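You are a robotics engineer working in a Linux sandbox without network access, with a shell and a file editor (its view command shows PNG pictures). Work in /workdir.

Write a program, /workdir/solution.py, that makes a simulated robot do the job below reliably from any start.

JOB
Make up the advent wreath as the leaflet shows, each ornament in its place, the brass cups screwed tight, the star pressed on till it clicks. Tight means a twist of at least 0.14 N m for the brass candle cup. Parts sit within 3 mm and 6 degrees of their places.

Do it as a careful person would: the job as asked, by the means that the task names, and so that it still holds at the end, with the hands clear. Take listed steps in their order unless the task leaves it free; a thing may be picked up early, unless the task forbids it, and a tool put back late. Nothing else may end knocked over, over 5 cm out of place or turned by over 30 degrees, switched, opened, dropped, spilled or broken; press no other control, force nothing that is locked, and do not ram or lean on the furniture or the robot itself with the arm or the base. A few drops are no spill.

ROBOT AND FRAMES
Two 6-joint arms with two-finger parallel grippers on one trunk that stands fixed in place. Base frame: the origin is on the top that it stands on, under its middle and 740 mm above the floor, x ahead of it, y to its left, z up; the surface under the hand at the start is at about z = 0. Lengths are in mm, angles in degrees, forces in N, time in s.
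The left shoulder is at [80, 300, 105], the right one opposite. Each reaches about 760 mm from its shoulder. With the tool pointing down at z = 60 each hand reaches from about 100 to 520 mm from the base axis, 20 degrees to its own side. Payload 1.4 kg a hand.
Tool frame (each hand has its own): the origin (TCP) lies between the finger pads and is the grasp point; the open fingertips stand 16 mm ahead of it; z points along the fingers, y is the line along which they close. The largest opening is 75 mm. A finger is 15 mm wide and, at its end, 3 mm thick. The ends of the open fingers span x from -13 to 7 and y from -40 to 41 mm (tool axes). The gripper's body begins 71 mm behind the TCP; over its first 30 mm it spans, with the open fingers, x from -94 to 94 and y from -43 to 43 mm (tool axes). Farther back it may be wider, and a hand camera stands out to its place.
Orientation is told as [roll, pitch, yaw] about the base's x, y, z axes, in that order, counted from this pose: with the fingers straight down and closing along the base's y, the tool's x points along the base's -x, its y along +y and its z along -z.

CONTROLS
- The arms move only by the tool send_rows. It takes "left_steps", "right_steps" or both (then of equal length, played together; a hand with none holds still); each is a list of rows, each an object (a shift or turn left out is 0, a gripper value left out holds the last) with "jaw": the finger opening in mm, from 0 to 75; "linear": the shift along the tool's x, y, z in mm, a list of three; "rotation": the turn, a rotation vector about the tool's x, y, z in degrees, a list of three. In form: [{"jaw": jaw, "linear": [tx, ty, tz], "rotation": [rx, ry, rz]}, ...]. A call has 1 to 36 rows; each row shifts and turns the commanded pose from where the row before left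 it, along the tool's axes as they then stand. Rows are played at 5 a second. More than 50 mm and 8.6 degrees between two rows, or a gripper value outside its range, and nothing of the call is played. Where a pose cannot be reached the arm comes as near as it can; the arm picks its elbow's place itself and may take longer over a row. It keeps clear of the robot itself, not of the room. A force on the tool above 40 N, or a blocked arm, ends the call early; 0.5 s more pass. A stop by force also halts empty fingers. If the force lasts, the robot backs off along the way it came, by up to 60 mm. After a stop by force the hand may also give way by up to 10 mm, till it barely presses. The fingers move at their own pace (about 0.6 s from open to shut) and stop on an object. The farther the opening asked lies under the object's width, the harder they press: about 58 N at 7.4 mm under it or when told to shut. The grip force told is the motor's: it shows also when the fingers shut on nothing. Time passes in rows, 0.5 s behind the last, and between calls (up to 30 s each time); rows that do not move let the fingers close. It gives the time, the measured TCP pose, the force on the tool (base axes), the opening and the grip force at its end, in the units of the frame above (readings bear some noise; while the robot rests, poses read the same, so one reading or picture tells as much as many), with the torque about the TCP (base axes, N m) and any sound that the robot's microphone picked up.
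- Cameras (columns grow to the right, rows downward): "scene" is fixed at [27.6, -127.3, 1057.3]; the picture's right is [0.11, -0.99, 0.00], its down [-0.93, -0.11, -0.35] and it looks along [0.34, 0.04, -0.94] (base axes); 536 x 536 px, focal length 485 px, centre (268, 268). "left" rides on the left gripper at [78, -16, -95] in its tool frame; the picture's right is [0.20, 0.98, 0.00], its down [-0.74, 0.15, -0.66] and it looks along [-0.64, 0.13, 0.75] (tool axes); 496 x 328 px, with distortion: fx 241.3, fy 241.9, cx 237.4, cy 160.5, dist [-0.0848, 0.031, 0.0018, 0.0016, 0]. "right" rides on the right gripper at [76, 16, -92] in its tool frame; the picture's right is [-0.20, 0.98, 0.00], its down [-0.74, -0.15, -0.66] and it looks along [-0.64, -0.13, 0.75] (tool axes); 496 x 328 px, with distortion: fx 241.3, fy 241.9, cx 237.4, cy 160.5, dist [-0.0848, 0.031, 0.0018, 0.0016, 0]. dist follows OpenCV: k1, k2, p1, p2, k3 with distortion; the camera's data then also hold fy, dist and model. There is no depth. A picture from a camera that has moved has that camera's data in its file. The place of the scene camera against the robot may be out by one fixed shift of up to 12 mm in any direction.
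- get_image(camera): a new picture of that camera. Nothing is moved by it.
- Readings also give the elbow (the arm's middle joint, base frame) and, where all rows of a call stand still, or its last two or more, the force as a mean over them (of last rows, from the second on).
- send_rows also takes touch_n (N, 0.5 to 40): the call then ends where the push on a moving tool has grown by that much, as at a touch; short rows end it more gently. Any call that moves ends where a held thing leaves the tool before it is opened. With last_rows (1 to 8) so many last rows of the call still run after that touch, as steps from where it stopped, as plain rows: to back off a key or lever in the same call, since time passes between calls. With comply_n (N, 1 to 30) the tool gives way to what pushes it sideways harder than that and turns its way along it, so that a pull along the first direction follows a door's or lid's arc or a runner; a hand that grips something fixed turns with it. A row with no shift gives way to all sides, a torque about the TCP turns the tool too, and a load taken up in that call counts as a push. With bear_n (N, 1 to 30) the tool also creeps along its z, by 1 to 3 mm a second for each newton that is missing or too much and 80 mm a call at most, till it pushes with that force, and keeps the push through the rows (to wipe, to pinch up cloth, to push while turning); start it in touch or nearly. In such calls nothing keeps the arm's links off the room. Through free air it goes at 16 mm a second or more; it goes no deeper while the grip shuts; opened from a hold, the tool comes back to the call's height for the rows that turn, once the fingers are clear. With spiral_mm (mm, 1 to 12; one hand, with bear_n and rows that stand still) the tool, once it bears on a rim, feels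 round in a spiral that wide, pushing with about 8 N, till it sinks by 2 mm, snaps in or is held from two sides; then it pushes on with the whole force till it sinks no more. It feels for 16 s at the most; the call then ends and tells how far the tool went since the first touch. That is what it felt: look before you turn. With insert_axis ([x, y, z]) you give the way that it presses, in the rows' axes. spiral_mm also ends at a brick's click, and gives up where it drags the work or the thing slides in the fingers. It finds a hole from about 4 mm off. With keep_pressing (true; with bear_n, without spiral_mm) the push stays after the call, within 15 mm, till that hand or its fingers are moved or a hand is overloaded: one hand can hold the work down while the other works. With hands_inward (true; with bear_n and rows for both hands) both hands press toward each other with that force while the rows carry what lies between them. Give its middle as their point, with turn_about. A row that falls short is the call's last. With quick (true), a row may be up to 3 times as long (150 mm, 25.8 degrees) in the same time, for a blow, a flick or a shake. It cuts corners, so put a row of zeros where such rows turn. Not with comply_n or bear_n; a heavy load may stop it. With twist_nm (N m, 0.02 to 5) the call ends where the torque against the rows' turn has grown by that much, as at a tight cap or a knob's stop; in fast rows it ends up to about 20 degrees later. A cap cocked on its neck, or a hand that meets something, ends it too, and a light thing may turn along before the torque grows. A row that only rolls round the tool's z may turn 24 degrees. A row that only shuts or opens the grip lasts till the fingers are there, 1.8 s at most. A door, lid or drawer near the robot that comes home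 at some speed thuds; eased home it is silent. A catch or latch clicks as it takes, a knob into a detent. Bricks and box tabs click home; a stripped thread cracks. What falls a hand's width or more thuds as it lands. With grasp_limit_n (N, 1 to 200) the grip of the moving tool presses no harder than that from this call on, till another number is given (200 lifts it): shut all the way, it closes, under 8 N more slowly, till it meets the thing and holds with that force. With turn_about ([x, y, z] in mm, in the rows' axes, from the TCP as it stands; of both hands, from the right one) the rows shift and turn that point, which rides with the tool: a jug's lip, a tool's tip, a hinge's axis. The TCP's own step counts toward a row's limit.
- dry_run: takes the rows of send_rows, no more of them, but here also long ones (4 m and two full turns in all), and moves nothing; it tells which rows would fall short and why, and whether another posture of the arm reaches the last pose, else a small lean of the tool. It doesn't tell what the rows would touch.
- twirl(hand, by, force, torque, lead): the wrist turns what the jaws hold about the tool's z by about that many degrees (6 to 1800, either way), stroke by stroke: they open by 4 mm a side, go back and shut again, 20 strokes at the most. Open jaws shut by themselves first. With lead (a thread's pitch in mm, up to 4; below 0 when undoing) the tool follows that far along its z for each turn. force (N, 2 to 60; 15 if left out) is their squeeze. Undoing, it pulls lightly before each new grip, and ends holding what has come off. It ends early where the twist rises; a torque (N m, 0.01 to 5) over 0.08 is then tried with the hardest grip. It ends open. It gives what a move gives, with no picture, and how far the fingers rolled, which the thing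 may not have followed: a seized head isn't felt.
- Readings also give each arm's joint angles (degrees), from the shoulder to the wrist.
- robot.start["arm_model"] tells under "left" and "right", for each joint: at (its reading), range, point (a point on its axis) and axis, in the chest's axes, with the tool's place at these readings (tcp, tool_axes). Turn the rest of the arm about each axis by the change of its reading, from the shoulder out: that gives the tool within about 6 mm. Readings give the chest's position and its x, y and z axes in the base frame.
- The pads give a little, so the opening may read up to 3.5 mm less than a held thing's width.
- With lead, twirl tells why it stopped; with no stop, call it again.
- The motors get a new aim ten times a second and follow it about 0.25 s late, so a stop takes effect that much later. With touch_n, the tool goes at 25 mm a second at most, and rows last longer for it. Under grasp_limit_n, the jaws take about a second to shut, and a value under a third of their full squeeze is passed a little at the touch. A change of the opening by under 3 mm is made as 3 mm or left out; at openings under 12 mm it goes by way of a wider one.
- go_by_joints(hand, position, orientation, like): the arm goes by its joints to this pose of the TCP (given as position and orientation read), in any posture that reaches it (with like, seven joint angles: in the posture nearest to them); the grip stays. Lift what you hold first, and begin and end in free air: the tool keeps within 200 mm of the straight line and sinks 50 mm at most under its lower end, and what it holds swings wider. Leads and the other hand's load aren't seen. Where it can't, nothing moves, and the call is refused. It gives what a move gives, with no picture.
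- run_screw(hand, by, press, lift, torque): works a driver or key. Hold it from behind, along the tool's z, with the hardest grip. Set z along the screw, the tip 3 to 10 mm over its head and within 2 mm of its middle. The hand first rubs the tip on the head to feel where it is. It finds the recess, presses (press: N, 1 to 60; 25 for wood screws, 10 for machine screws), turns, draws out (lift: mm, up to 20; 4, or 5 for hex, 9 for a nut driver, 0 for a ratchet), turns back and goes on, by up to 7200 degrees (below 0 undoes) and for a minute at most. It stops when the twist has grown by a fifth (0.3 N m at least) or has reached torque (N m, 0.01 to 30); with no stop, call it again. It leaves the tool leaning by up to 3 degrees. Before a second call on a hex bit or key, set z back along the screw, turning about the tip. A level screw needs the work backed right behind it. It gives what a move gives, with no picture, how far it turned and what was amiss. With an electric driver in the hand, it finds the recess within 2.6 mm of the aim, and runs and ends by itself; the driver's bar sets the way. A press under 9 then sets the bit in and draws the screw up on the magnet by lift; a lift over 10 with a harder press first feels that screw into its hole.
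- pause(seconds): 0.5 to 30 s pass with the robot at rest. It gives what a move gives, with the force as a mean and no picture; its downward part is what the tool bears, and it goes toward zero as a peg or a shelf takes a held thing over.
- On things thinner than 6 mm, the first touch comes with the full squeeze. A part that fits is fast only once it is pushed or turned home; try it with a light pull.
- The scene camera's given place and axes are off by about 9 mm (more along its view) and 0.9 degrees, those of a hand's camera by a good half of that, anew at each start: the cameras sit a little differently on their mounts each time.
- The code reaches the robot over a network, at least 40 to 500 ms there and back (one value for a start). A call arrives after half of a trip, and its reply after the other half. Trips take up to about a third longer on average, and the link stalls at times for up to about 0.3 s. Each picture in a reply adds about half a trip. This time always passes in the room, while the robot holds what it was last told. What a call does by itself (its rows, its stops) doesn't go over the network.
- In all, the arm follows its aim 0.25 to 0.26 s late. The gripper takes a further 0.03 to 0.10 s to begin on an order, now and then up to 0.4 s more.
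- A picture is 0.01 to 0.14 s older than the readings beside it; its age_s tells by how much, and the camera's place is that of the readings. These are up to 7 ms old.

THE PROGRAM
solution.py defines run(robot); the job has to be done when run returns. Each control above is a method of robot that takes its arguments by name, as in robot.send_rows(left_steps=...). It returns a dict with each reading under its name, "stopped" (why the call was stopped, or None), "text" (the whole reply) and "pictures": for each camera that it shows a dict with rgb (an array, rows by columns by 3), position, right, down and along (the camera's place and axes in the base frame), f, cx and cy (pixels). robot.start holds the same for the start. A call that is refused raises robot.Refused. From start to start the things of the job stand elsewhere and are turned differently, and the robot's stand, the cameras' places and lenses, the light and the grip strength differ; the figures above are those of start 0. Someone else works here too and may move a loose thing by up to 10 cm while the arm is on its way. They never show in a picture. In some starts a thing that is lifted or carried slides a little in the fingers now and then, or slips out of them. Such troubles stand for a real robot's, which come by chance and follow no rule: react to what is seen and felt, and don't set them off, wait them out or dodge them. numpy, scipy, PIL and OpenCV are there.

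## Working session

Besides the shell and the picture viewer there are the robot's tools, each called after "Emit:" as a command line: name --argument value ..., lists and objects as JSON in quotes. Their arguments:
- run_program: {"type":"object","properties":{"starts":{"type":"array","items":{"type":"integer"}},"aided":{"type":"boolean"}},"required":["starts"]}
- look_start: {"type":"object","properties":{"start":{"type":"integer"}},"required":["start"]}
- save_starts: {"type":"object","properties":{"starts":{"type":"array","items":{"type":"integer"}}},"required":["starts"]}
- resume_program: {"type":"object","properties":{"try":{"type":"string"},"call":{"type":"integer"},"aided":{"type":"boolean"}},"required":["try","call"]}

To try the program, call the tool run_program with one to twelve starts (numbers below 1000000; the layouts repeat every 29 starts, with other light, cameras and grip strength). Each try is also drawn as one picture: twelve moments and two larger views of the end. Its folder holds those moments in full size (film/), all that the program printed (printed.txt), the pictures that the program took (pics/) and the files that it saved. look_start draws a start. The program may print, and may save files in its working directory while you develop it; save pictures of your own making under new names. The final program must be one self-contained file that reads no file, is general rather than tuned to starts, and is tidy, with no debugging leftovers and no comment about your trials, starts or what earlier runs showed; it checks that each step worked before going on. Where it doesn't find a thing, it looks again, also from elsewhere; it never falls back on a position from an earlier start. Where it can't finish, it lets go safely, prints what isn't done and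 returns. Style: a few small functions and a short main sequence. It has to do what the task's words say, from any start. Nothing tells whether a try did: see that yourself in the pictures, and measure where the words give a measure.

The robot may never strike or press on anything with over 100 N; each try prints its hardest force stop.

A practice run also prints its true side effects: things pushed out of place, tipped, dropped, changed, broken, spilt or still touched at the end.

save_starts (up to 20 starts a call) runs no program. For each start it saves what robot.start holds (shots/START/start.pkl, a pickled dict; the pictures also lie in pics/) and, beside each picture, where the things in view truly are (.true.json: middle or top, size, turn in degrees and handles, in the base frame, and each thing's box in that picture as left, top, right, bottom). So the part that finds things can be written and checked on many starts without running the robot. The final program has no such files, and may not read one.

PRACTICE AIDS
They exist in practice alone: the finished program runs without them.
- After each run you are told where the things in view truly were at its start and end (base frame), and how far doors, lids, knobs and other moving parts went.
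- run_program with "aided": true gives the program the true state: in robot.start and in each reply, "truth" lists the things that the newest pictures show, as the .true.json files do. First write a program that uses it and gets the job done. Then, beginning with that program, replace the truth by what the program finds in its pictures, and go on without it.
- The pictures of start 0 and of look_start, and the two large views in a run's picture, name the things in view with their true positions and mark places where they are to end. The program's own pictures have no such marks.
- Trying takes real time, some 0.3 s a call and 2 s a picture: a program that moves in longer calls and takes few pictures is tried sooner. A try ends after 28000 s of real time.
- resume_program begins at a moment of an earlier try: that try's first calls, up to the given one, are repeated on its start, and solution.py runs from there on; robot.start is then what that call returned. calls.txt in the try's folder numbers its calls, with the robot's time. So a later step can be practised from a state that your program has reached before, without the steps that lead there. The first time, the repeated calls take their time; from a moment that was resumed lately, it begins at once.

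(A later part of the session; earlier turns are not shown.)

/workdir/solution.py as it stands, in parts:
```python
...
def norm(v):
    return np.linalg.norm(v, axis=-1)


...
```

Emit:
run_program --starts '[212,213,214,215,216,217,218,219,220,221,222,223]' --aided false

```text
start 212: the program ran to its end; ended at 2588 s after 1034 calls; force stops 0; side effects: none; picture: runs/040_start212/film.png
truly, at the start (base frame, mm): wreath base middle [358.0, 33.0, 21.0], turned -86.0 degrees; red advent candle middle [405.0, 385.0, 58.0], turned -90.0 degrees; red advent candle middle [405.0, 335.0, 58.0], turned -90.0 degrees; red advent candle middle [405.0, 285.0, 58.0], turned -90.0 degrees; red advent candle middle [405.0, 235.0, 58.0], turned -90.0 degrees; pink rose pick middle [324.0, -276.0, 33.0], turned -90.0 degrees; pine cone pick middle [491.0, -184.0, 31.0], turned -113.0 degrees; blue bauble pick middle [325.0, -225.0, 36.0], turned -90.0 degrees; tall wooden fir middle [460.0, -370.0, 57.0], turned 39.0 degrees; brass candle cup middle [224.0, 336.0, 15.0], turned 62.0 degrees; brass candle cup middle [291.0, 341.0, 23.0], turned -177.0 degrees; brass candle cup middle [237.0, 415.0, 15.0], turned -84.0 degrees; brass candle cup middle [449.0, 403.0, 23.0], turned -91.0 degrees; tree star middle [490.0, -286.0, 6.0], turned -138.0 degrees; trimmings board middle [365.0, -250.0, 13.0], turned -90.0 degrees; candle board middle [365.0, 310.0, 13.0], turned -90.0 degrees
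truly, at the end (base frame, mm): wreath base middle [358.0, 33.0, 21.0], turned -86.0 degrees; red advent candle middle [311.0, 82.0, 95.0], turned -92.0 degrees; red advent candle middle [416.0, 89.0, 95.0], turned -138.0 degrees; red advent candle middle [318.0, -22.0, 95.0], turned -164.0 degrees; red advent candle middle [423.0, -15.0, 95.0], turned -160.0 degrees; pink rose pick middle [292.0, 27.0, 41.0], turned -93.0 degrees; gold bauble pick middle [373.0, -40.0, 44.0], turned -71.0 degrees; pine cone pick middle [441.0, 39.0, 47.0], turned -32.0 degrees; blue bauble pick middle [362.0, 107.0, 44.0], turned -156.0 degrees; tall wooden fir middle [367.0, 34.0, 73.0], turned 116.0 degrees; brass candle cup middle [416.0, 90.0, 49.0], turned 74.0 degrees; brass candle cup middle [423.0, -15.0, 49.0], turned 168.0 degrees; brass candle cup middle [319.0, -22.0, 49.0], turned -121.0 degrees; brass candle cup middle [311.0, 82.0, 49.0], turned 167.0 degrees; tree star middle [367.0, 34.0, 140.0], turned 94.0 degrees; candle board middle [365.0, 310.0, 13.0], turned -90.0 degrees
Trying again, with 11 parts to go: the cup is not where it was.
Trying again, with 11 parts to go: the fingers closed to 36.0 mm instead of 26.
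The wreath is made up.

start 213: the program ran to its end; ended at 1992 s after 891 calls; force stops 0; side effects: none; picture: runs/040_start213/film.png
truly, at the start (base frame, mm): wreath base middle [355.0, 3.0, 21.0], turned -94.0 degrees; red advent candle middle [405.0, 335.0, 58.0], turned -90.0 degrees; red advent candle middle [405.0, 285.0, 58.0], turned -90.0 degrees; red advent candle middle [405.0, 235.0, 58.0], turned -90.0 degrees; red advent candle middle [405.0, 185.0, 58.0], turned -90.0 degrees; pink rose pick middle [324.0, -326.0, 33.0], turned -90.0 degrees; gold bauble pick middle [443.0, -409.0, 36.0], turned -139.0 degrees; pine cone pick middle [521.0, -343.0, 31.0], turned 16.0 degrees; blue bauble pick middle [464.0, -187.0, 28.0], turned -65.0 degrees; tall wooden fir middle [371.0, -405.0, 65.0], turned 83.0 degrees; brass candle cup middle [244.0, 423.0, 15.0], turned -14.0 degrees; brass candle cup middle [220.0, 245.0, 15.0], turned 168.0 degrees; brass candle cup middle [325.0, 235.0, 23.0], turned -90.0 degrees; brass candle cup middle [326.0, 403.0, 15.0], turned -61.0 degrees; tree star middle [495.0, -249.0, 6.0], turned 10.0 degrees; trimmings board middle [365.0, -300.0, 13.0], turned -90.0 degrees
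truly, at the end (base frame, mm): wreath base middle [355.0, 3.0, 21.0], turned -94.0 degrees; red advent candle middle [413.0, -54.0, 95.0], turned -76.0 degrees; red advent candle middle [308.0, -46.0, 95.0], turned -87.0 degrees; red advent candle middle [419.0, 51.0, 95.0], turned -58.0 degrees; red advent candle middle [315.0, 58.0, 95.0], turned -117.0 degrees; pink rose pick middle [291.0, 8.0, 41.0], turned 86.0 degrees; gold bauble pick middle [359.0, -72.0, 44.0], turned -68.0 degrees; pine cone pick middle [438.0, -3.0, 47.0], turned 122.0 degrees; blue bauble pick middle [369.0, 76.0, 44.0], turned -51.0 degrees; tall wooden fir middle [364.0, 2.0, 73.0], turned -150.0 degrees; brass candle cup middle [308.0, -46.0, 49.0], turned -106.0 degrees; brass candle cup middle [315.0, 58.0, 49.0], turned 91.0 degrees; brass candle cup middle [420.0, 51.0, 49.0], turned -35.0 degrees; brass candle cup middle [413.0, -53.0, 49.0], turned -173.0 degrees; tree star middle [364.0, 2.0, 140.0], turned -94.0 degrees; trimmings board middle [365.0, -300.0, 13.0], turned -90.0 degrees
Trying again, with 9 parts to go: the star does not stand in its seat.
The wreath is made up.

start 214: the program ran to its end; ended at 1695 s after 833 calls; force stops 0; side effects: none; picture: runs/040_start214/film.png
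truly, at the start (base frame, mm): wreath base middle [335.0, 50.0, 21.0], turned -86.0 degrees; red advent candle middle [405.0, 385.0, 58.0], turned -90.0 degrees; red advent candle middle [405.0, 335.0, 58.0], turned -90.0 degrees; red advent candle middle [405.0, 285.0, 58.0], turned -90.0 degrees; red advent candle middle [405.0, 235.0, 58.0], turned -90.0 degrees; pink rose pick middle [471.0, -214.0, 24.0], turned -127.0 degrees; gold bauble pick middle [465.0, -356.0, 28.0], turned 43.0 degrees; pine cone pick middle [461.0, -424.0, 31.0], turned 46.0 degrees; blue bauble pick middle [339.0, -333.0, 36.0], turned -3.0 degrees; tall wooden fir middle [392.0, -206.0, 65.0], turned -89.0 degrees; brass candle cup middle [246.0, 459.0, 15.0], turned 117.0 degrees; brass candle cup middle [235.0, 272.0, 15.0], turned -23.0 degrees; brass candle cup middle [325.0, 285.0, 23.0], turned -90.0 degrees; brass candle cup middle [325.0, 235.0, 23.0], turned -90.0 degrees; tree star middle [355.0, -398.0, 6.0], turned -87.0 degrees; candle board middle [365.0, 310.0, 13.0], turned -90.0 degrees
truly, at the end (base frame, mm): wreath base middle [335.0, 50.0, 21.0], turned -86.0 degrees; red advent candle middle [288.0, 99.0, 95.0], turned -144.0 degrees; red advent candle middle [392.0, 106.0, 95.0], turned -178.0 degrees; red advent candle middle [295.0, -6.0, 95.0], turned 149.0 degrees; red advent candle middle [400.0, 2.0, 95.0], turned 180.0 degrees; pink rose pick middle [270.0, 43.0, 41.0], turned -54.0 degrees; gold bauble pick middle [350.0, -23.0, 44.0], turned -167.0 degrees; pine cone pick middle [418.0, 55.0, 47.0], turned 147.0 degrees; blue bauble pick middle [338.0, 124.0, 44.0], turned 42.0 degrees; tall wooden fir middle [344.0, 50.0, 73.0], turned -4.0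 degrees; brass candle cup middle [400.0, 2.0, 49.0], turned 81.0 degrees; brass candle cup middle [296.0, -6.0, 49.0], turned -110.0 degrees; brass candle cup middle [288.0, 99.0, 49.0], turned -47.0 degrees; brass candle cup middle [392.0, 106.0, 49.0], turned -27.0 degrees; tree star middle [344.0, 50.0, 140.0], turned -85.0 degrees; trimmings board middle [353.0, -246.0, 13.0], turned -89.0 degrees
The wreath is made up.

start 215: the program ran to its end; ended at 1927 s after 805 calls; force stops 0; side effects: none; picture: runs/040_start215/film.png
truly, at the start (base frame, mm): wreath base middle [335.0, -72.0, 21.0], turned -90.0 degrees; red advent candle middle [405.0, 285.0, 58.0], turned -90.0 degrees; red advent candle middle [405.0, 235.0, 58.0], turned -90.0 degrees; red advent candle middle [405.0, 185.0, 58.0], turned -90.0 degrees; red advent candle middle [405.0, 135.0, 58.0], turned -90.0 degrees; pink rose pick middle [315.0, -503.0, 24.0], turned 136.0 degrees; gold bauble pick middle [496.0, -312.0, 28.0], turned -56.0 degrees; pine cone pick middle [385.0, -454.0, 39.0], turned -30.0 degrees; blue bauble pick middle [325.0, -325.0, 36.0], turned -90.0 degrees; tall wooden fir middle [405.0, -309.0, 65.0], turned -84.0 degrees; brass candle cup middle [220.0, 340.0, 15.0], turned -82.0 degrees; brass candle cup middle [320.0, 210.0, 23.0], turned -19.0 degrees; brass candle cup middle [204.0, 207.0, 15.0], turned -118.0 degrees; brass candle cup middle [350.0, 319.0, 23.0], turned -154.0 degrees; tree star middle [513.0, -484.0, 6.0], turned -61.0 degrees; trimmings board middle [365.0, -350.0, 13.0], turned -90.0 degrees
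truly, at the end (base frame, mm): wreath base middle [335.0, -72.0, 21.0], turned -90.0 degrees; red advent candle middle [292.0, -124.0, 95.0], turned -90.0 degrees; red advent candle middle [396.0, -19.0, 95.0], turned -70.0 degrees; red advent candle middle [291.0, -19.0, 95.0], turned -120.0 degrees; red advent candle middle [397.0, -124.0, 95.0], turned -114.0 degrees; pink rose pick middle [270.0, -74.0, 41.0], turned -77.0 degrees; gold bauble pick middle [345.0, -146.0, 44.0], turned 69.0 degrees; pine cone pick middle [418.0, -72.0, 47.0], turned 64.0 degrees; blue bauble pick middle [343.0, 2.0, 44.0], turned -130.0 degrees; tall wooden fir middle [344.0, -72.0, 73.0], turned 40.0 degrees; brass candle cup middle [292.0, -20.0, 49.0], turned 172.0 degrees; brass candle cup middle [396.0, -19.0, 49.0], turned 12.0 degrees; brass candle cup middle [397.0, -124.0, 49.0], turned -165.0 degrees; brass candle cup middle [292.0, -124.0, 49.0], turned 176.0 degrees; tree star middle [344.0, -72.0, 140.0], turned -90.0 degrees; trimmings board middle [365.0, -350.0, 13.0], turned -90.0 degrees
The wreath is made up.

start 216: the program ran to its end; ended at 1666 s after 831 calls; force stops 0; side effects: none; picture: runs/040_start216/film.png
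truly, at the start (base frame, mm): wreath base middle [349.0, 53.0, 21.0], turned -87.0 degrees; red advent candle middle [405.0, 385.0, 58.0], turned -90.0 degrees; red advent candle middle [405.0, 335.0, 58.0], turned -90.0 degrees; red advent candle middle [405.0, 285.0, 58.0], turned -90.0 degrees; red advent candle middle [405.0, 235.0, 58.0], turned -90.0 degrees; pink rose pick middle [324.0, -276.0, 33.0], turned -90.0 degrees; gold bauble pick middle [489.0, -223.0, 28.0], turned -71.0 degrees; pine cone pick middle [338.0, -388.0, 31.0], turned -36.0 degrees; blue bauble pick middle [407.0, -345.0, 36.0], turned 11.0 degrees; tall wooden fir middle [512.0, -300.0, 57.0], turned -51.0 degrees; brass candle cup middle [231.0, 346.0, 15.0], turned 99.0 degrees; brass candle cup middle [315.0, 309.0, 23.0], turned 94.0 degrees; brass candle cup middle [216.0, 431.0, 15.0], turned -97.0 degrees; brass candle cup middle [519.0, 375.0, 15.0], turned 48.0 degrees; tree star middle [473.0, -139.0, 6.0], turned -81.0 degrees; candle board middle [365.0, 310.0, 13.0], turned -90.0 degrees
truly, at the end (base frame, mm): wreath base middle [349.0, 53.0, 21.0], turned -88.0 degrees; red advent candle middle [413.0, 4.0, 95.0], turned -56.0 degrees; red advent candle middle [309.0, -1.0, 95.0], turned -63.0 degrees; red advent candle middle [408.0, 108.0, 95.0], turned -32.0 degrees; red advent candle middle [304.0, 104.0, 95.0], turned -113.0 degrees; pink rose pick middle [283.0, 49.0, 41.0], turned -92.0 degrees; gold bauble pick middle [361.0, -20.0, 44.0], turned 52.0 degrees; pine cone pick middle [432.0, 56.0, 47.0], turned 106.0 degrees; blue bauble pick middle [355.0, 128.0, 44.0], turned -42.0 degrees; tall wooden fir middle [358.0, 53.0, 73.0], turned 66.0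 degrees; brass candle cup middle [308.0, -1.0, 49.0], turned -29.0 degrees; brass candle cup middle [408.0, 108.0, 49.0], turned -25.0 degrees; brass candle cup middle [413.0, 4.0, 49.0], turned 111.0 degrees; brass candle cup middle [304.0, 104.0, 49.0], turned -53.0 degrees; tree star middle [358.0, 53.0, 140.0], turned -87.0 degrees; candle board middle [365.0, 310.0, 13.0], turned -90.0 degrees
The wreath is made up.

start 217: the program ran to its end; ended at 2179 s after 872 calls; force stops 0; side effects: none; picture: runs/040_start217/film.png
truly, at the start (base frame, mm): wreath base middle [327.0, 108.0, 21.0], turned -90.0 degrees; red advent candle middle [406.0, 441.0, 58.0], turned -88.0 degrees; red advent candle middle [407.0, 391.0, 58.0], turned -88.0 degrees; red advent candle middle [409.0, 342.0, 58.0], turned -88.0 degrees; red advent candle middle [410.0, 292.0, 58.0], turned -88.0 degrees; pink rose pick middle [485.0, -302.0, 24.0], turned -127.0 degrees; gold bauble pick middle [489.0, -222.0, 28.0], turned 135.0 degrees; pine cone pick middle [381.0, -322.0, 39.0], turned -120.0 degrees; blue bauble pick middle [316.0, -196.0, 36.0], turned -90.0 degrees; tall wooden fir middle [467.0, -77.0, 57.0], turned 178.0 degrees; brass candle cup middle [294.0, 484.0, 19.0], turned 154.0 degrees; brass candle cup middle [202.0, 337.0, 15.0], turned -117.0 degrees; brass candle cup middle [228.0, 461.0, 15.0], turned -174.0 degrees; brass candle cup middle [507.0, 434.0, 15.0], turned 177.0 degrees; tree star middle [481.0, -151.0, 6.0], turned -149.0 degrees; trimmings board middle [356.0, -221.0, 13.0], turned -90.0 degrees
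truly, at the end (base frame, mm): wreath base middle [327.0, 108.0, 21.0], turned -90.0 degrees; red advent candle middle [283.0, 161.0, 95.0], turned -130.0 degrees; red advent candle middle [388.0, 160.0, 95.0], turned 174.0 degrees; red advent candle middle [284.0, 56.0, 95.0], turned 151.0 degrees; red advent candle middle [388.0, 56.0, 95.0], turned 163.0 degrees; pink rose pick middle [261.0, 107.0, 41.0], turned -58.0 degrees; gold bauble pick middle [336.0, 35.0, 44.0], turned -176.0 degrees; pine cone pick middle [409.0, 108.0, 47.0], turned 35.0 degrees; blue bauble pick middle [336.0, 182.0, 44.0], turned -93.0 degrees; tall wooden fir middle [336.0, 108.0, 73.0], turned 161.0 degrees; brass candle cup middle [284.0, 161.0, 49.0], turned 67.0 degrees; brass candle cup middle [284.0, 56.0, 49.0], turned 132.0 degrees; brass candle cup middle [388.0, 56.0, 49.0], turned 67.0 degrees; brass candle cup middle [388.0, 161.0, 49.0], turned 78.0 degrees; tree star middle [336.0, 108.0, 140.0], turned 90.0 degrees; trimmings board middle [356.0, -220.0, 13.0], turned -90.0 degrees
The wreath is made up.

start 218: the program ran to its end; ended at 1895 s after 911 calls; force stops 0; side effects: none; picture: runs/040_start218/film.png
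truly, at the start (base frame, mm): wreath base middle [362.0, 22.0, 21.0], turned -89.0 degrees; red advent candle middle [405.0, 385.0, 58.0], turned -90.0 degrees; red advent candle middle [405.0, 335.0, 58.0], turned -90.0 degrees; red advent candle middle [405.0, 285.0, 58.0], turned -90.0 degrees; red advent candle middle [405.0, 235.0, 58.0], turned -90.0 degrees; pink rose pick middle [324.0, -276.0, 33.0], turned -90.0 degrees; gold bauble pick middle [325.0, -175.0, 36.0], turned -90.0 degrees; pine cone pick middle [325.0, -325.0, 39.0], turned -90.0 degrees; blue bauble pick middle [489.0, -244.0, 28.0], turned -92.0 degrees; tall wooden fir middle [499.0, -347.0, 57.0], turned -130.0 degrees; brass candle cup middle [325.0, 385.0, 23.0], turned -90.0 degrees; brass candle cup middle [230.0, 393.0, 15.0], turned -119.0 degrees; brass candle cup middle [300.0, 281.0, 23.0], turned -15.0 degrees; brass candle cup middle [502.0, 460.0, 15.0], turned -148.0 degrees; tree star middle [455.0, -153.0, 11.0], turned 113.0 degrees; trimmings board middle [365.0, -250.0, 13.0], turned -90.0 degrees
truly, at the end (base frame, mm): wreath base middle [362.0, 22.0, 21.0], turned -89.0 degrees; red advent candle middle [318.0, 74.0, 95.0], turned -155.0 degrees; red advent candle middle [422.0, 75.0, 95.0], turned 168.0 degrees; red advent candle middle [320.0, -31.0, 95.0], turned 148.0 degrees; red advent candle middle [425.0, -30.0, 95.0], turned 162.0 degrees; pink rose pick middle [296.0, 19.0, 41.0], turned -73.0 degrees; gold bauble pick middle [373.0, -53.0, 44.0], turned -59.0 degrees; pine cone pick middle [445.0, 23.0, 47.0], turned -67.0 degrees; blue bauble pick middle [370.0, 96.0, 44.0], turned -42.0 degrees; tall wooden fir middle [371.0, 22.0, 73.0],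 turned -102.0 degrees; brass candle cup middle [320.0, -31.0, 49.0], turned 138.0 degrees; brass candle cup middle [423.0, 75.0, 49.0], turned -129.0 degrees; brass candle cup middle [318.0, 73.0, 49.0], turned 21.0 degrees; brass candle cup middle [425.0, -30.0, 49.0], turned 176.0 degrees; tree star middle [371.0, 22.0, 140.0], turned 91.0 degrees; candle board middle [365.0, 310.0, 13.0], turned -90.0 degrees
The wreath is made up.

start 219: the program ran to its end; ended at 1812 s after 890 calls; force stops 0; side effects: none; picture: runs/040_start219/film.png
truly, at the start (base frame, mm): wreath base middle [330.0, 30.0, 21.0], turned -88.0 degrees; red advent candle middle [405.0, 385.0, 58.0], turned -90.0 degrees; red advent candle middle [405.0, 335.0, 58.0], turned -90.0 degrees; red advent candle middle [405.0, 285.0, 58.0], turned -90.0 degrees; red advent candle middle [405.0, 235.0, 58.0], turned -90.0 degrees; pink rose pick middle [324.0, -276.0, 33.0], turned -90.0 degrees; gold bauble pick middle [523.0, -263.0, 28.0], turned 107.0 degrees; pine cone pick middle [470.0, -366.0, 31.0], turned 131.0 degrees; blue bauble pick middle [485.0, -144.0, 28.0], turned 137.0 degrees; tall wooden fir middle [405.0, -210.0, 65.0], turned -90.0 degrees; brass candle cup middle [321.0, 450.0, 15.0], turned -50.0 degrees; brass candle cup middle [218.0, 337.0, 15.0], turned -57.0 degrees; brass candle cup middle [281.0, 290.0, 23.0], turned 175.0 degrees; brass candle cup middle [509.0, 316.0, 15.0], turned 38.0 degrees; tree star middle [408.0, -354.0, 12.0], turned 157.0 degrees; trimmings board middle [365.0, -250.0, 13.0], turned -90.0 degrees
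truly, at the end (base frame, mm): wreath base middle [330.0, 30.0, 21.0], turned -88.0 degrees; red advent candle middle [393.0, -19.0, 95.0], turned -67.0 degrees; red advent candle middle [288.0, -23.0, 95.0], turned -87.0 degrees; red advent candle middle [389.0, 85.0, 95.0], turned -49.0 degrees; red advent candle middle [284.0, 81.0, 95.0], turned -115.0 degrees; pink rose pick middle [264.0, 26.0, 41.0], turned -88.0 degrees; gold bauble pick middle [341.0, -43.0, 44.0], turned 167.0 degrees; pine cone pick middle [413.0, 34.0, 47.0], turned -121.0 degrees; blue bauble pick middle [336.0, 105.0, 44.0], turned 53.0 degrees; tall wooden fir middle [339.0, 31.0, 73.0], turned -140.0 degrees; brass candle cup middle [393.0, -19.0, 49.0], turned -107.0 degrees; brass candle cup middle [389.0, 85.0, 49.0], turned -15.0 degrees; brass candle cup middle [289.0, -24.0, 49.0], turned 129.0 degrees; brass candle cup middle [285.0, 81.0, 49.0], turned -77.0 degrees; tree star middle [339.0, 31.0, 140.0], turned 93.0 degrees; trimmings board middle [365.0, -250.0, 13.0], turned -90.0 degrees
Trying again, with 12 parts to go: the cup is not where it was.
The wreath is made up.

start 220: the program ran to its end; ended at 2063 s after 908 calls; force stops 0; side effects: none; picture: runs/040_start220/film.png
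truly, at the start (base frame, mm): wreath base middle [337.0, -106.0, 21.0], turned -92.0 degrees; red advent candle middle [405.0, 235.0, 58.0], turned -90.0 degrees; red advent candle middle [405.0, 185.0, 58.0], turned -90.0 degrees; red advent candle middle [405.0, 135.0, 58.0], turned -90.0 degrees; red advent candle middle [405.0, 85.0, 58.0], turned -90.0 degrees; gold bauble pick middle [413.0, -488.0, 36.0], turned 47.0 degrees; pine cone pick middle [393.0, -552.0, 31.0], turned 83.0 degrees; blue bauble pick middle [325.0, -375.0, 36.0], turned -90.0 degrees; tall wooden fir middle [505.0, -386.0, 57.0], turned 155.0 degrees; brass candle cup middle [317.0, 285.0, 18.0], turned -3.0 degrees; brass candle cup middle [210.0, 238.0, 15.0], turned 143.0 degrees; brass candle cup middle [248.0, 150.0, 15.0], turned 96.0 degrees; brass candle cup middle [463.0, 150.0, 19.0], turned -118.0 degrees; tree star middle [529.0, -468.0, 6.0], turned 164.0 degrees; candle board middle [365.0, 160.0, 13.0], turned -90.0 degrees; trimmings board middle [365.0, -400.0, 13.0], turned -90.0 degrees
truly, at the end (base frame, mm): wreath base middle [337.0, -106.0, 21.0], turned -92.0 degrees; red advent candle middle [292.0, -157.0, 95.0], turned -115.0 degrees; red advent candle middle [400.0, -55.0, 95.0], turned -73.0 degrees; red advent candle middle [295.0, -52.0, 95.0], turned -120.0 degrees; red advent candle middle [397.0, -160.0, 95.0], turned -147.0 degrees; pink rose pick middle [274.0, -103.0, 41.0], turned 79.0 degrees; gold bauble pick middle [344.0, -180.0, 44.0], turned -163.0 degrees; pine cone pick middle [421.0, -108.0, 47.0], turned 148.0 degrees; blue bauble pick middle [348.0, -32.0, 44.0], turned -56.0 degrees; tall wooden fir middle [346.0, -106.0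, 73.0], turned -84.0 degrees; brass candle cup middle [293.0, -157.0, 49.0], turned -124.0 degrees; brass candle cup middle [400.0, -55.0, 49.0], turned 57.0 degrees; brass candle cup middle [397.0, -160.0, 49.0], turned -27.0 degrees; brass candle cup middle [295.0, -52.0, 49.0], turned -172.0 degrees; tree star middle [346.0, -106.0, 140.0], turned 88.0 degrees; trimmings board middle [365.0, -400.0, 13.0], turned -90.0 degrees
Trying again, with 14 parts to go: the cup is not where it was.
The wreath is made up.

start 221: the program ran to its end; ended at 1938 s after 883 calls; force stops 0; side effects: none; picture: runs/040_start221/film.png
truly, at the start (base frame, mm): wreath base middle [312.0, -112.0, 21.0], turned -99.0 degrees; red advent candle middle [355.0, 235.0, 58.0], turned -90.0 degrees; red advent candle middle [355.0, 185.0, 58.0], turned -90.0 degrees; red advent candle middle [355.0, 135.0, 58.0], turned -90.0 degrees; red advent candle middle [355.0, 85.0, 58.0], turned -90.0 degrees; pine cone pick middle [439.0, -517.0, 31.0], turned 55.0 degrees; blue bauble pick middle [275.0, -375.0, 36.0], turned -90.0 degrees; tall wooden fir middle [355.0, -360.0, 65.0], turned -90.0 degrees; brass candle cup middle [161.0, 260.0, 15.0], turned 167.0 degrees; brass candle cup middle [165.0, 174.0, 15.0], turned 103.0 degrees; brass candle cup middle [227.0, 306.0, 15.0], turned 75.0 degrees; brass candle cup middle [278.0, 145.0, 23.0], turned 7.0 degrees; tree star middle [426.0, -322.0, 6.0], turned 148.0 degrees; trimmings board middle [315.0, -400.0, 13.0], turned -90.0 degrees; candle board middle [315.0, 160.0, 13.0], turned -90.0 degrees; advent wreath leaflet middle [583.0, -120.0, 133.0], turned -90.0 degrees
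truly, at the end (base frame, mm): wreath base middle [311.0, -111.0, 21.0], turned -99.0 degrees; red advent candle middle [260.0, -156.0, 95.0], turned -99.0 degrees; red advent candle middle [381.0, -70.0, 95.0], turned -81.0 degrees; red advent candle middle [277.0, -53.0, 95.0], turned -129.0 degrees; red advent candle middle [364.0, -173.0, 95.0], turned -117.0 degrees; pink rose pick middle [250.0, -100.0, 41.0], turned 70.0 degrees; gold bauble pick middle [308.0, -186.0, 44.0], turned 20.0 degrees; pine cone pick middle [394.0, -126.0, 47.0], turned -176.0 degrees; blue bauble pick middle [333.0, -40.0, 44.0], turned 123.0 degrees; tall wooden fir middle [321.0, -113.0, 73.0], turned 54.0 degrees; brass candle cup middle [278.0, -53.0, 49.0], turned -156.0 degrees; brass candle cup middle [364.0, -173.0, 49.0], turned 56.0 degrees; brass candle cup middle [381.0, -70.0, 49.0], turned -49.0 degrees; brass candle cup middle [261.0, -156.0, 49.0], turned 21.0 degrees; tree star middle [321.0, -113.0, 140.0], turned -100.0 degrees; trimmings board middle [315.0, -400.0, 13.0], turned -90.0 degrees
Trying again, with 13 parts to go: the cup is not where it was.
The wreath is made up.

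start 222: the program ran to its end; ended at 1893 s after 839 calls; force stops 0; side effects: none; picture: runs/040_start222/film.png
truly, at the start (base frame, mm): wreath base middle [294.0, 100.0, 21.0], turned -91.0 degrees; red advent candle middle [355.0, 435.0, 58.0], turned -90.0 degrees; red advent candle middle [355.0, 385.0, 58.0], turned -90.0 degrees; red advent candle middle [355.0, 335.0, 58.0], turned -90.0 degrees; red advent candle middle [355.0, 285.0, 58.0], turned -90.0 degrees; pink rose pick middle [449.0, -120.0, 24.0], turned -15.0 degrees; gold bauble pick middle [324.0, -344.0, 28.0], turned 3.0 degrees; pine cone pick middle [461.0, -213.0, 31.0], turned 44.0 degrees; tall wooden fir middle [355.0, -160.0, 65.0], turned -90.0 degrees; brass candle cup middle [179.0, 413.0, 15.0], turned 108.0 degrees; brass candle cup middle [272.0, 457.0, 23.0], turned 164.0 degrees; brass candle cup middle [217.0, 331.0, 15.0], turned 15.0 degrees; brass candle cup middle [450.0, 409.0, 15.0], turned -176.0 degrees; tree star middle [373.0, -318.0, 9.0], turned 105.0 degrees; trimmings board middle [315.0, -200.0, 13.0], turned -90.0 degrees; candle board middle [315.0, 360.0, 13.0], turned -90.0 degrees
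truly, at the end (base frame, mm): wreath base middle [294.0, 100.0, 21.0], turned -91.0 degrees; red advent candle middle [252.0, 153.0, 95.0], turned -153.0 degrees; red advent candle middle [357.0, 151.0, 95.0], turned -173.0 degrees; red advent candle middle [250.0, 48.0, 95.0], turned 140.0 degrees; red advent candle middle [354.0, 46.0, 95.0], turned 161.0 degrees; pink rose pick middle [231.0, 101.0, 41.0], turned 38.0 degrees; gold bauble pick middle [301.0, 25.0, 44.0], turned 45.0 degrees; pine cone pick middle [377.0, 97.0, 47.0], turned 135.0 degrees; blue bauble pick middle [305.0, 174.0, 44.0], turned -88.0 degrees; tall wooden fir middle [303.0, 99.0, 73.0], turned -89.0 degrees; brass candle cup middle [357.0, 150.0, 49.0], turned -33.0 degrees; brass candle cup middle [354.0, 46.0, 49.0], turned 82.0 degrees; brass candle cup middle [252.0, 153.0, 49.0], turned 18.0 degrees; brass candle cup middle [250.0, 48.0, 49.0], turned 62.0 degrees; tree star middle [303.0, 99.0, 140.0], turned 88.0 degrees; candle board middle [315.0, 360.0, 13.0], turned -90.0 degrees
The wreath is made up.

start 223: the program ran to its end; ended at 2342 s after 1042 calls; force stops 0; side effects: none; picture: runs/040_start223/film.png
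truly, at the start (base frame, mm): wreath base middle [296.0, -7.0, 21.0], turned -97.0 degrees; red advent candle middle [355.0, 335.0, 58.0], turned -90.0 degrees; red advent candle middle [355.0, 285.0, 58.0], turned -90.0 degrees; red advent candle middle [355.0, 235.0, 58.0], turned -90.0 degrees; red advent candle middle [355.0, 185.0, 58.0], turned -90.0 degrees; pink rose pick middle [266.0, -316.0, 33.0], turned -89.0 degrees; gold bauble pick middle [423.0, -184.0, 28.0], turned -88.0 degrees; pine cone pick middle [269.0, -365.0, 39.0], turned -89.0 degrees; blue bauble pick middle [420.0, -267.0, 28.0], turned -157.0 degrees; tall wooden fir middle [476.0, -370.0, 57.0], turned 132.0 degrees; brass candle cup middle [160.0, 331.0, 15.0], turned -114.0 degrees; brass candle cup middle [165.0, 250.0, 15.0], turned 40.0 degrees; brass candle cup middle [275.0, 235.0, 23.0], turned -90.0 degrees; brass candle cup middle [447.0, 243.0, 15.0], turned -134.0 degrees; tree star middle [276.0, -438.0, 6.0], turned -172.0 degrees; candle board middle [315.0, 260.0, 13.0], turned -90.0 degrees
truly, at the end (base frame, mm): wreath base middle [296.0, -7.0, 21.0], turned -97.0 degrees; red advent candle middle [351.0, -66.0, 95.0], turned -73.0 degrees; red advent candle middle [247.0, -53.0, 95.0], turned -49.0 degrees; red advent candle middle [363.0, 38.0, 95.0], turned -42.0 degrees; red advent candle middle [260.0, 50.0, 95.0], turned -110.0 degrees; pink rose pick middle [233.0, 1.0, 41.0], turned 69.0 degrees; gold bauble pick middle [297.0, -81.0, 44.0], turned -53.0 degrees; pine cone pick middle [379.0, -17.0, 47.0], turned 134.0 degrees; blue bauble pick middle [314.0, 66.0, 44.0], turned 132.0 degrees; tall wooden fir middle [305.0, -8.0, 73.0], turned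 174.0 degrees; brass candle cup middle [260.0, 50.0, 49.0], turned -112.0 degrees; brass candle cup middle [364.0, 38.0, 49.0], turned -138.0 degrees; brass candle cup middle [247.0, -54.0, 49.0], turned -68.0 degrees; brass candle cup middle [351.0, -66.0, 49.0], turned 111.0 degrees; tree star middle [305.0, -8.0, 140.0], turned 83.0 degrees; trimmings board middle [307.0, -289.0, 13.0], turned -89.0 degrees
Trying again, with 11 parts to go: the cup does not go into its seat.
Trying again, with 9 parts to go: the fingers closed to 12.6 mm instead of 33.
The wreath is made up.
```

```bash
cd /workdir && cmp solution.py runs/040_start212/solution.py && echo same && cat > /tmp/chk040.py <<'EOF'
import numpy as np
D={
212:((358,33),-86,[(311,82),(416,89),(318,-22),(423,-15)],(292,27,-93),(373,-40),(441,39),(362,107),(367,34),[(416,90),(423,-15),(319,-22),(311,82)],(367,34,94)),
213:((355,3),-94,[(413,-54),(308,-46),(419,51),(315,58)],(291,8,86),(359,-72),(438,-3),(369,76),(364,2),[(308,-46),(315,58),(420,51),(413,-53)],(364,2,-94)),
214:((335,50),-86,[(288,99),(392,106),(295,-6),(400,2)],(270,43,-54),(350,-23),(418,55),(338,124),(344,50),[(400,2),(296,-6),(288,99),(392,106)],(344,50,-85)),
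215:((335,-72),-90,[(292,-124),(396,-19),(291,-19),(397,-124)],(270,-74,-77),(345,-146),(418,-72),(343,2),(344,-72),[(292,-20),(396,-19),(397,-124),(292,-124)],(344,-72,-90)),
216:((349,53),-88,[(413,4),(309,-1),(408,108),(304,104)],(283,49,-92),(361,-20),(432,56),(355,128),(358,53),[(308,-1),(408,108),(413,4),(304,104)],(358,53,-87)),
217:((327,108),-90,[(283,161),(388,160),(284,56),(388,56)],(261,107,-58),(336,35),(409,108),(336,182),(336,108),[(284,161),(284,56),(388,56),(388,161)],(336,108,90)),
218:((362,22),-89,[(318,74),(422,75),(320,-31),(425,-30)],(296,19,-73),(373,-53),(445,23),(370,96),(371,22),[(320,-31),(423,75),(318,73),(425,-30)],(371,22,91)),
219:((330,30),-88,[(393,-19),(288,-23),(389,85),(284,81)],(264,26,-88),(341,-43),(413,34),(336,105),(339,31),[(393,-19),(389,85),(289,-24),(285,81)],(339,31,93)),
220:((337,-106),-92,[(292,-157),(400,-55),(295,-52),(397,-160)],(274,-103,79),(344,-180),(421,-108),(348,-32),(346,-106),[(293,-157),(400,-55),(397,-160),(295,-52)],(346,-106,88)),
221:((311,-111),-99,[(260,-156),(381,-70),(277,-53),(364,-173)],(250,-100,70),(308,-186),(394,-126),(333,-40),(321,-113),[(278,-53),(364,-173),(381,-70),(261,-156)],(321,-113,-100)),
222:((294,100),-91,[(252,153),(357,151),(250,48),(354,46)],(231,101,38),(301,25),(377,97),(305,174),(303,99),[(357,150),(354,46),(252,153),(250,48)],(303,99,88)),
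223:((296,-7),-97,[(351,-66),(247,-53),(363,38),(260,50)],(233,1,69),(297,-81),(379,-17),(314,66),(305,-8),[(260,50),(364,38),(247,-54),(351,-66)],(305,-8,83)),
}
for s,(w,yaw,can,rose,gold,cone,blue,fir,cups,star) in D.items():
    a=np.radians(yaw+90); c=np.array(w)+8.7*np.array([np.cos(a),np.sin(a)])
    seat=[c+74*np.array([np.cos(a+k*np.pi/4),np.sin(a+k*np.pi/4)]) for k in range(8)]
    n=lambda p,q: np.linalg.norm(np.array(p[:2])-q)
    four=lambda L: max(min(n(p,seat[k]) for p in L) for k in (1,3,5,7))
    z=rose[0]+1j*rose[1]-(1.33-1.43j)*np.exp(1j*np.radians(rose[2]))
    print(s,'cups %.1f candles %.1f rose box %.1f stem %.1f gold %.1f cone %.1f blue %.1f fir %.1f star %.1f yaw %d'%(four(cups),four(can),n(rose,seat[4]),n((z.real,z.imag),seat[4]),n(gold,seat[6]),n(cone,seat[0]),n(blue,seat[2]),n(fir,c),n(star,c),(star[2]-yaw+90)%180-90))
EOF
python /tmp/chk040.py; ls runs/040_start213/pics | wc -l; ls runs/040_start213/pics | tail -4
```

```text
same
212 cups 0.9 candles 0.9 rose box 1.7 stem 0.7 gold 1.2 cone 0.6 blue 0.6 fir 0.5 star 0.5 yaw 0
213 cups 0.9 candles 0.9 rose box 1.2 stem 0.9 gold 0.7 cone 0.6 blue 0.3 fir 0.5 star 0.5 yaw 0
214 cups 1.2 candles 0.8 rose box 2.4 stem 0.7 gold 1.2 cone 0.9 blue 0.7 fir 0.7 star 0.7 yaw 1
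215 cups 1.0 candles 1.0 rose box 2.0 stem 1.4 gold 1.3 cone 0.3 blue 0.7 fir 0.3 star 0.3 yaw 0
216 cups 1.7 candles 1.8 rose box 1.9 stem 0.9 gold 1.0 cone 0.4 blue 0.7 fir 0.4 star 0.4 yaw 1
217 cups 0.9 candles 0.8 rose box 1.2 stem 0.9 gold 1.0 cone 0.7 blue 0.3 fir 0.3 star 0.3 yaw 0
218 cups 1.3 candles 1.3 rose box 2.0 stem 0.3 gold 1.5 cone 0.5 blue 0.6 fir 0.3 star 0.3 yaw 0
219 cups 1.2 candles 1.2 rose box 1.9 stem 0.7 gold 0.7 cone 1.2 blue 0.7 fir 0.8 star 0.8 yaw 1
220 cups 1.4 candles 0.9 rose box 2.4 stem 0.7 gold 0.9 cone 1.6 blue 0.4 fir 0.4 star 0.4 yaw 0
221 cups 2.0 candles 1.9 rose box 3.6 stem 1.7 gold 0.6 cone 2.4 blue 2.0 fir 1.5 star 1.5 yaw -1
222 cups 1.6 candles 1.1 rose box 2.3 stem 0.4 gold 1.0 cone 1.6 blue 1.0 fir 0.9 star 0.9 yaw -1
223 cups 1.2 candles 1.0 rose box 1.8 stem 0.7 gold 1.5 cone 0.9 blue 0.7 fir 0.4 star 0.4 yaw 0
604
949_right.json
949_right.png
951_right.json
951_right.png
```

View /workdir/runs/040_start223/film.png

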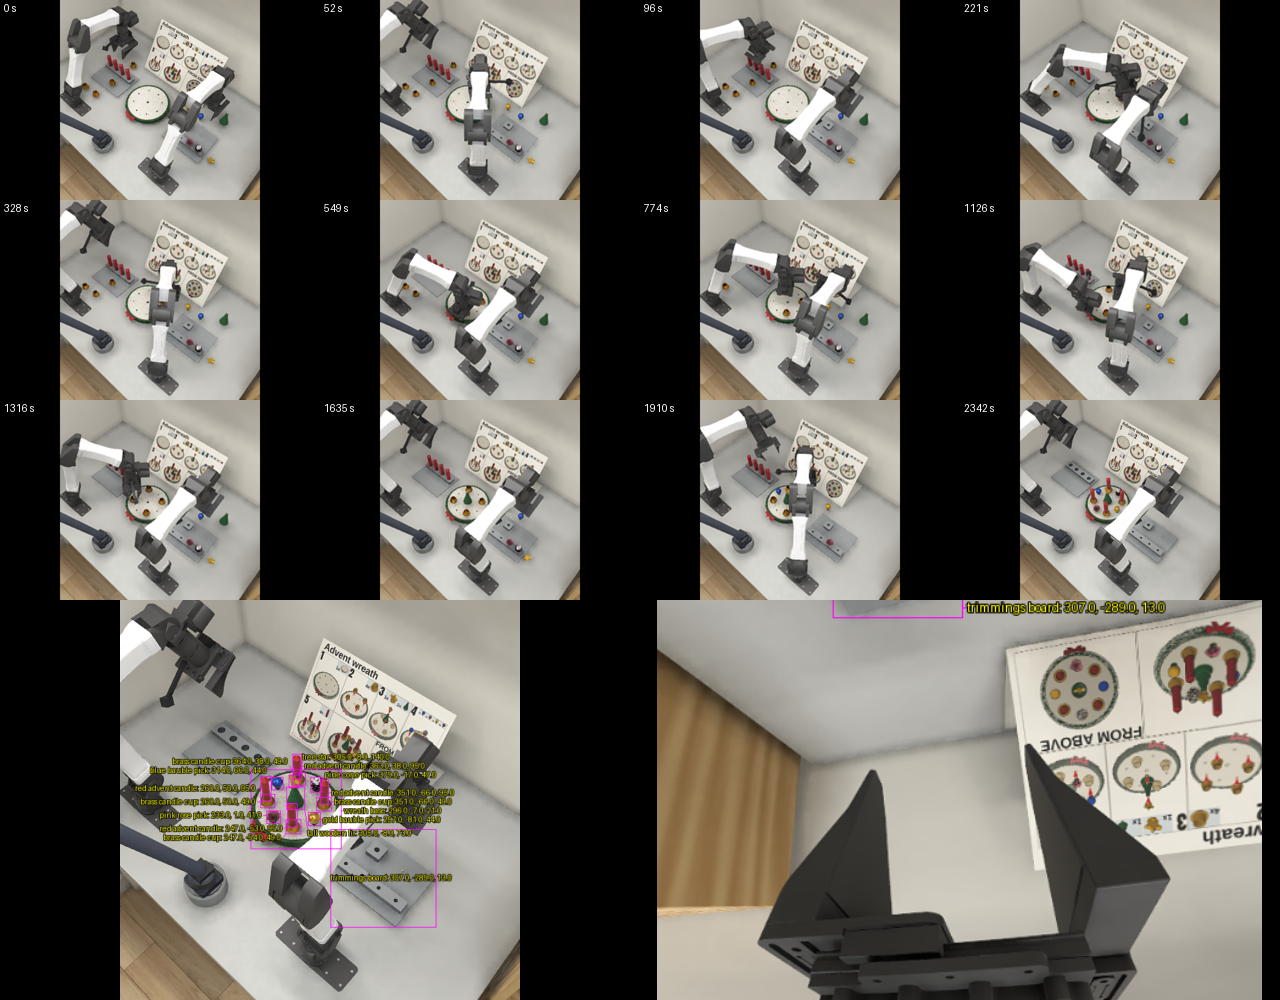

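```bash
cd /workdir && cat > /tmp/sheet.py <<'EOF'
import sys,glob,os,cv2,numpy as np
d,a,b=sys.argv[1],int(sys.argv[2]),int(sys.argv[3]); step=int(sys.argv[4]) if len(sys.argv)>4 else 1
fs=sorted((int(os.path.basename(f).split('_')[0]),f) for f in glob.glob(f'runs/{d}/pics/*.png'))
fs=[x for x in fs if a<=x[0]<=b][::step]
T=[]
for n,f in fs:
    im=cv2.resize(cv2.imread(f),(248,164),interpolation=cv2.INTER_AREA)
    cv2.putText(im,os.path.basename(f)[:-4],(2,12),0,0.45,(0,255,255),1);T.append(im)
while len(T)%6:T.append(0*T[0])
cv2.imwrite('/tmp/sheet.png',np.vstack([np.hstack(T[i:i+6]) for i in range(0,len(T),6)]));print(len(fs))
EOF
python /tmp/sheet.py 040_start213 560 700
```

```text
53
```

View /tmp/sheet.png

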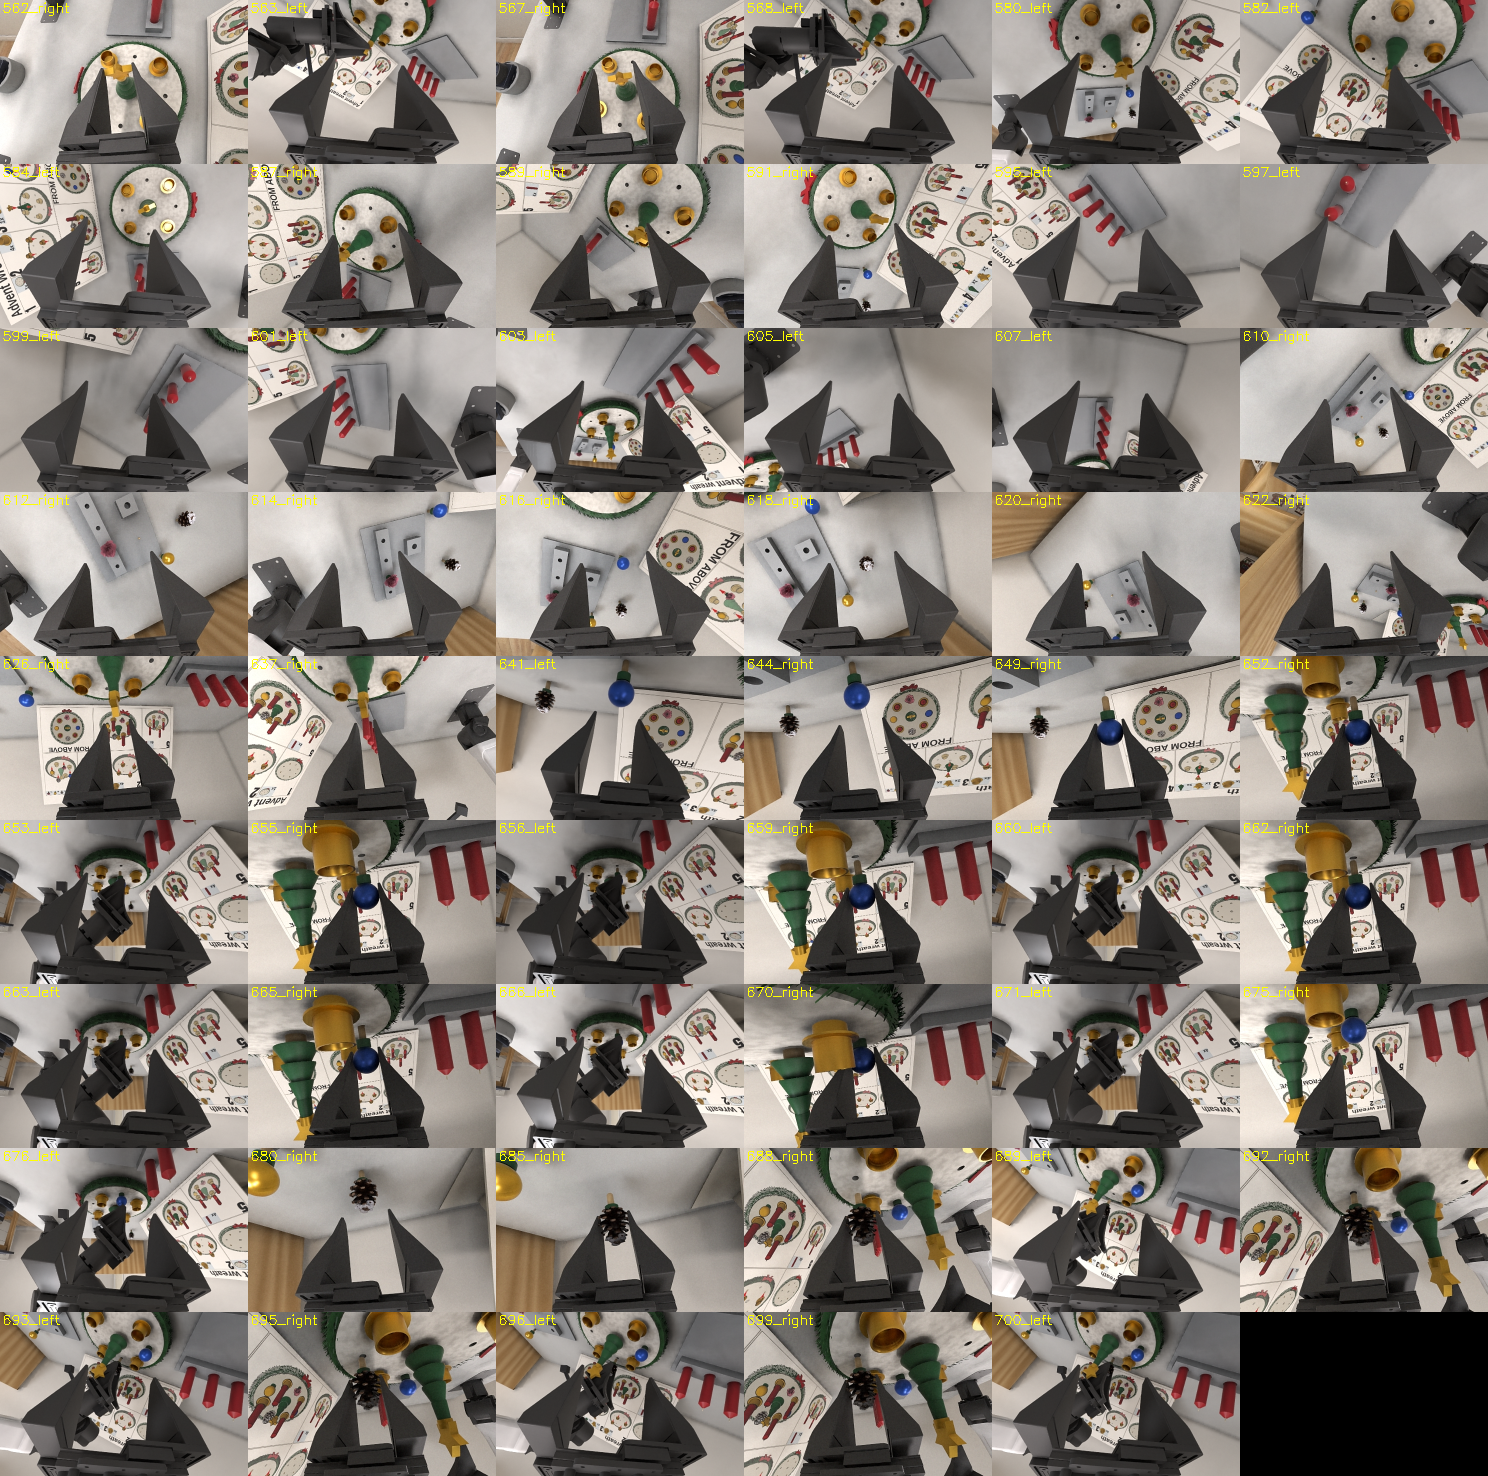

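```bash
cd /workdir && cmp solution.py runs/040_start223/solution.py && echo "installed = tested"; grep -nE "open\(|truth|pickle|sys\.|np\.load|imread|DEV|time\.sleep" solution.py; grep -E "^(import|from) " solution.py | tr '\n' ';'; echo; cat runs/040_start*/printed.txt | sed 's/with [0-9]* parts to go: //' | sort | uniq -c
```

```text
installed = tested
import cmath;import collections;import contextlib;import copy;import itertools;import cv2;import numpy as np;from scipy import ndimage;from scipy.sparse.csgraph import dijkstra;from scipy.spatial import KDTree;from scipy.spatial.transform import Rotation;
     12 The wreath is made up.
      1 Trying again, the cup does not go into its seat.
      4 Trying again, the cup is not where it was.
      1 Trying again, the fingers closed to 12.6 mm instead of 33.
      1 Trying again, the fingers closed to 36.0 mm instead of 26.
      1 Trying again, the star does not stand in its seat.
```

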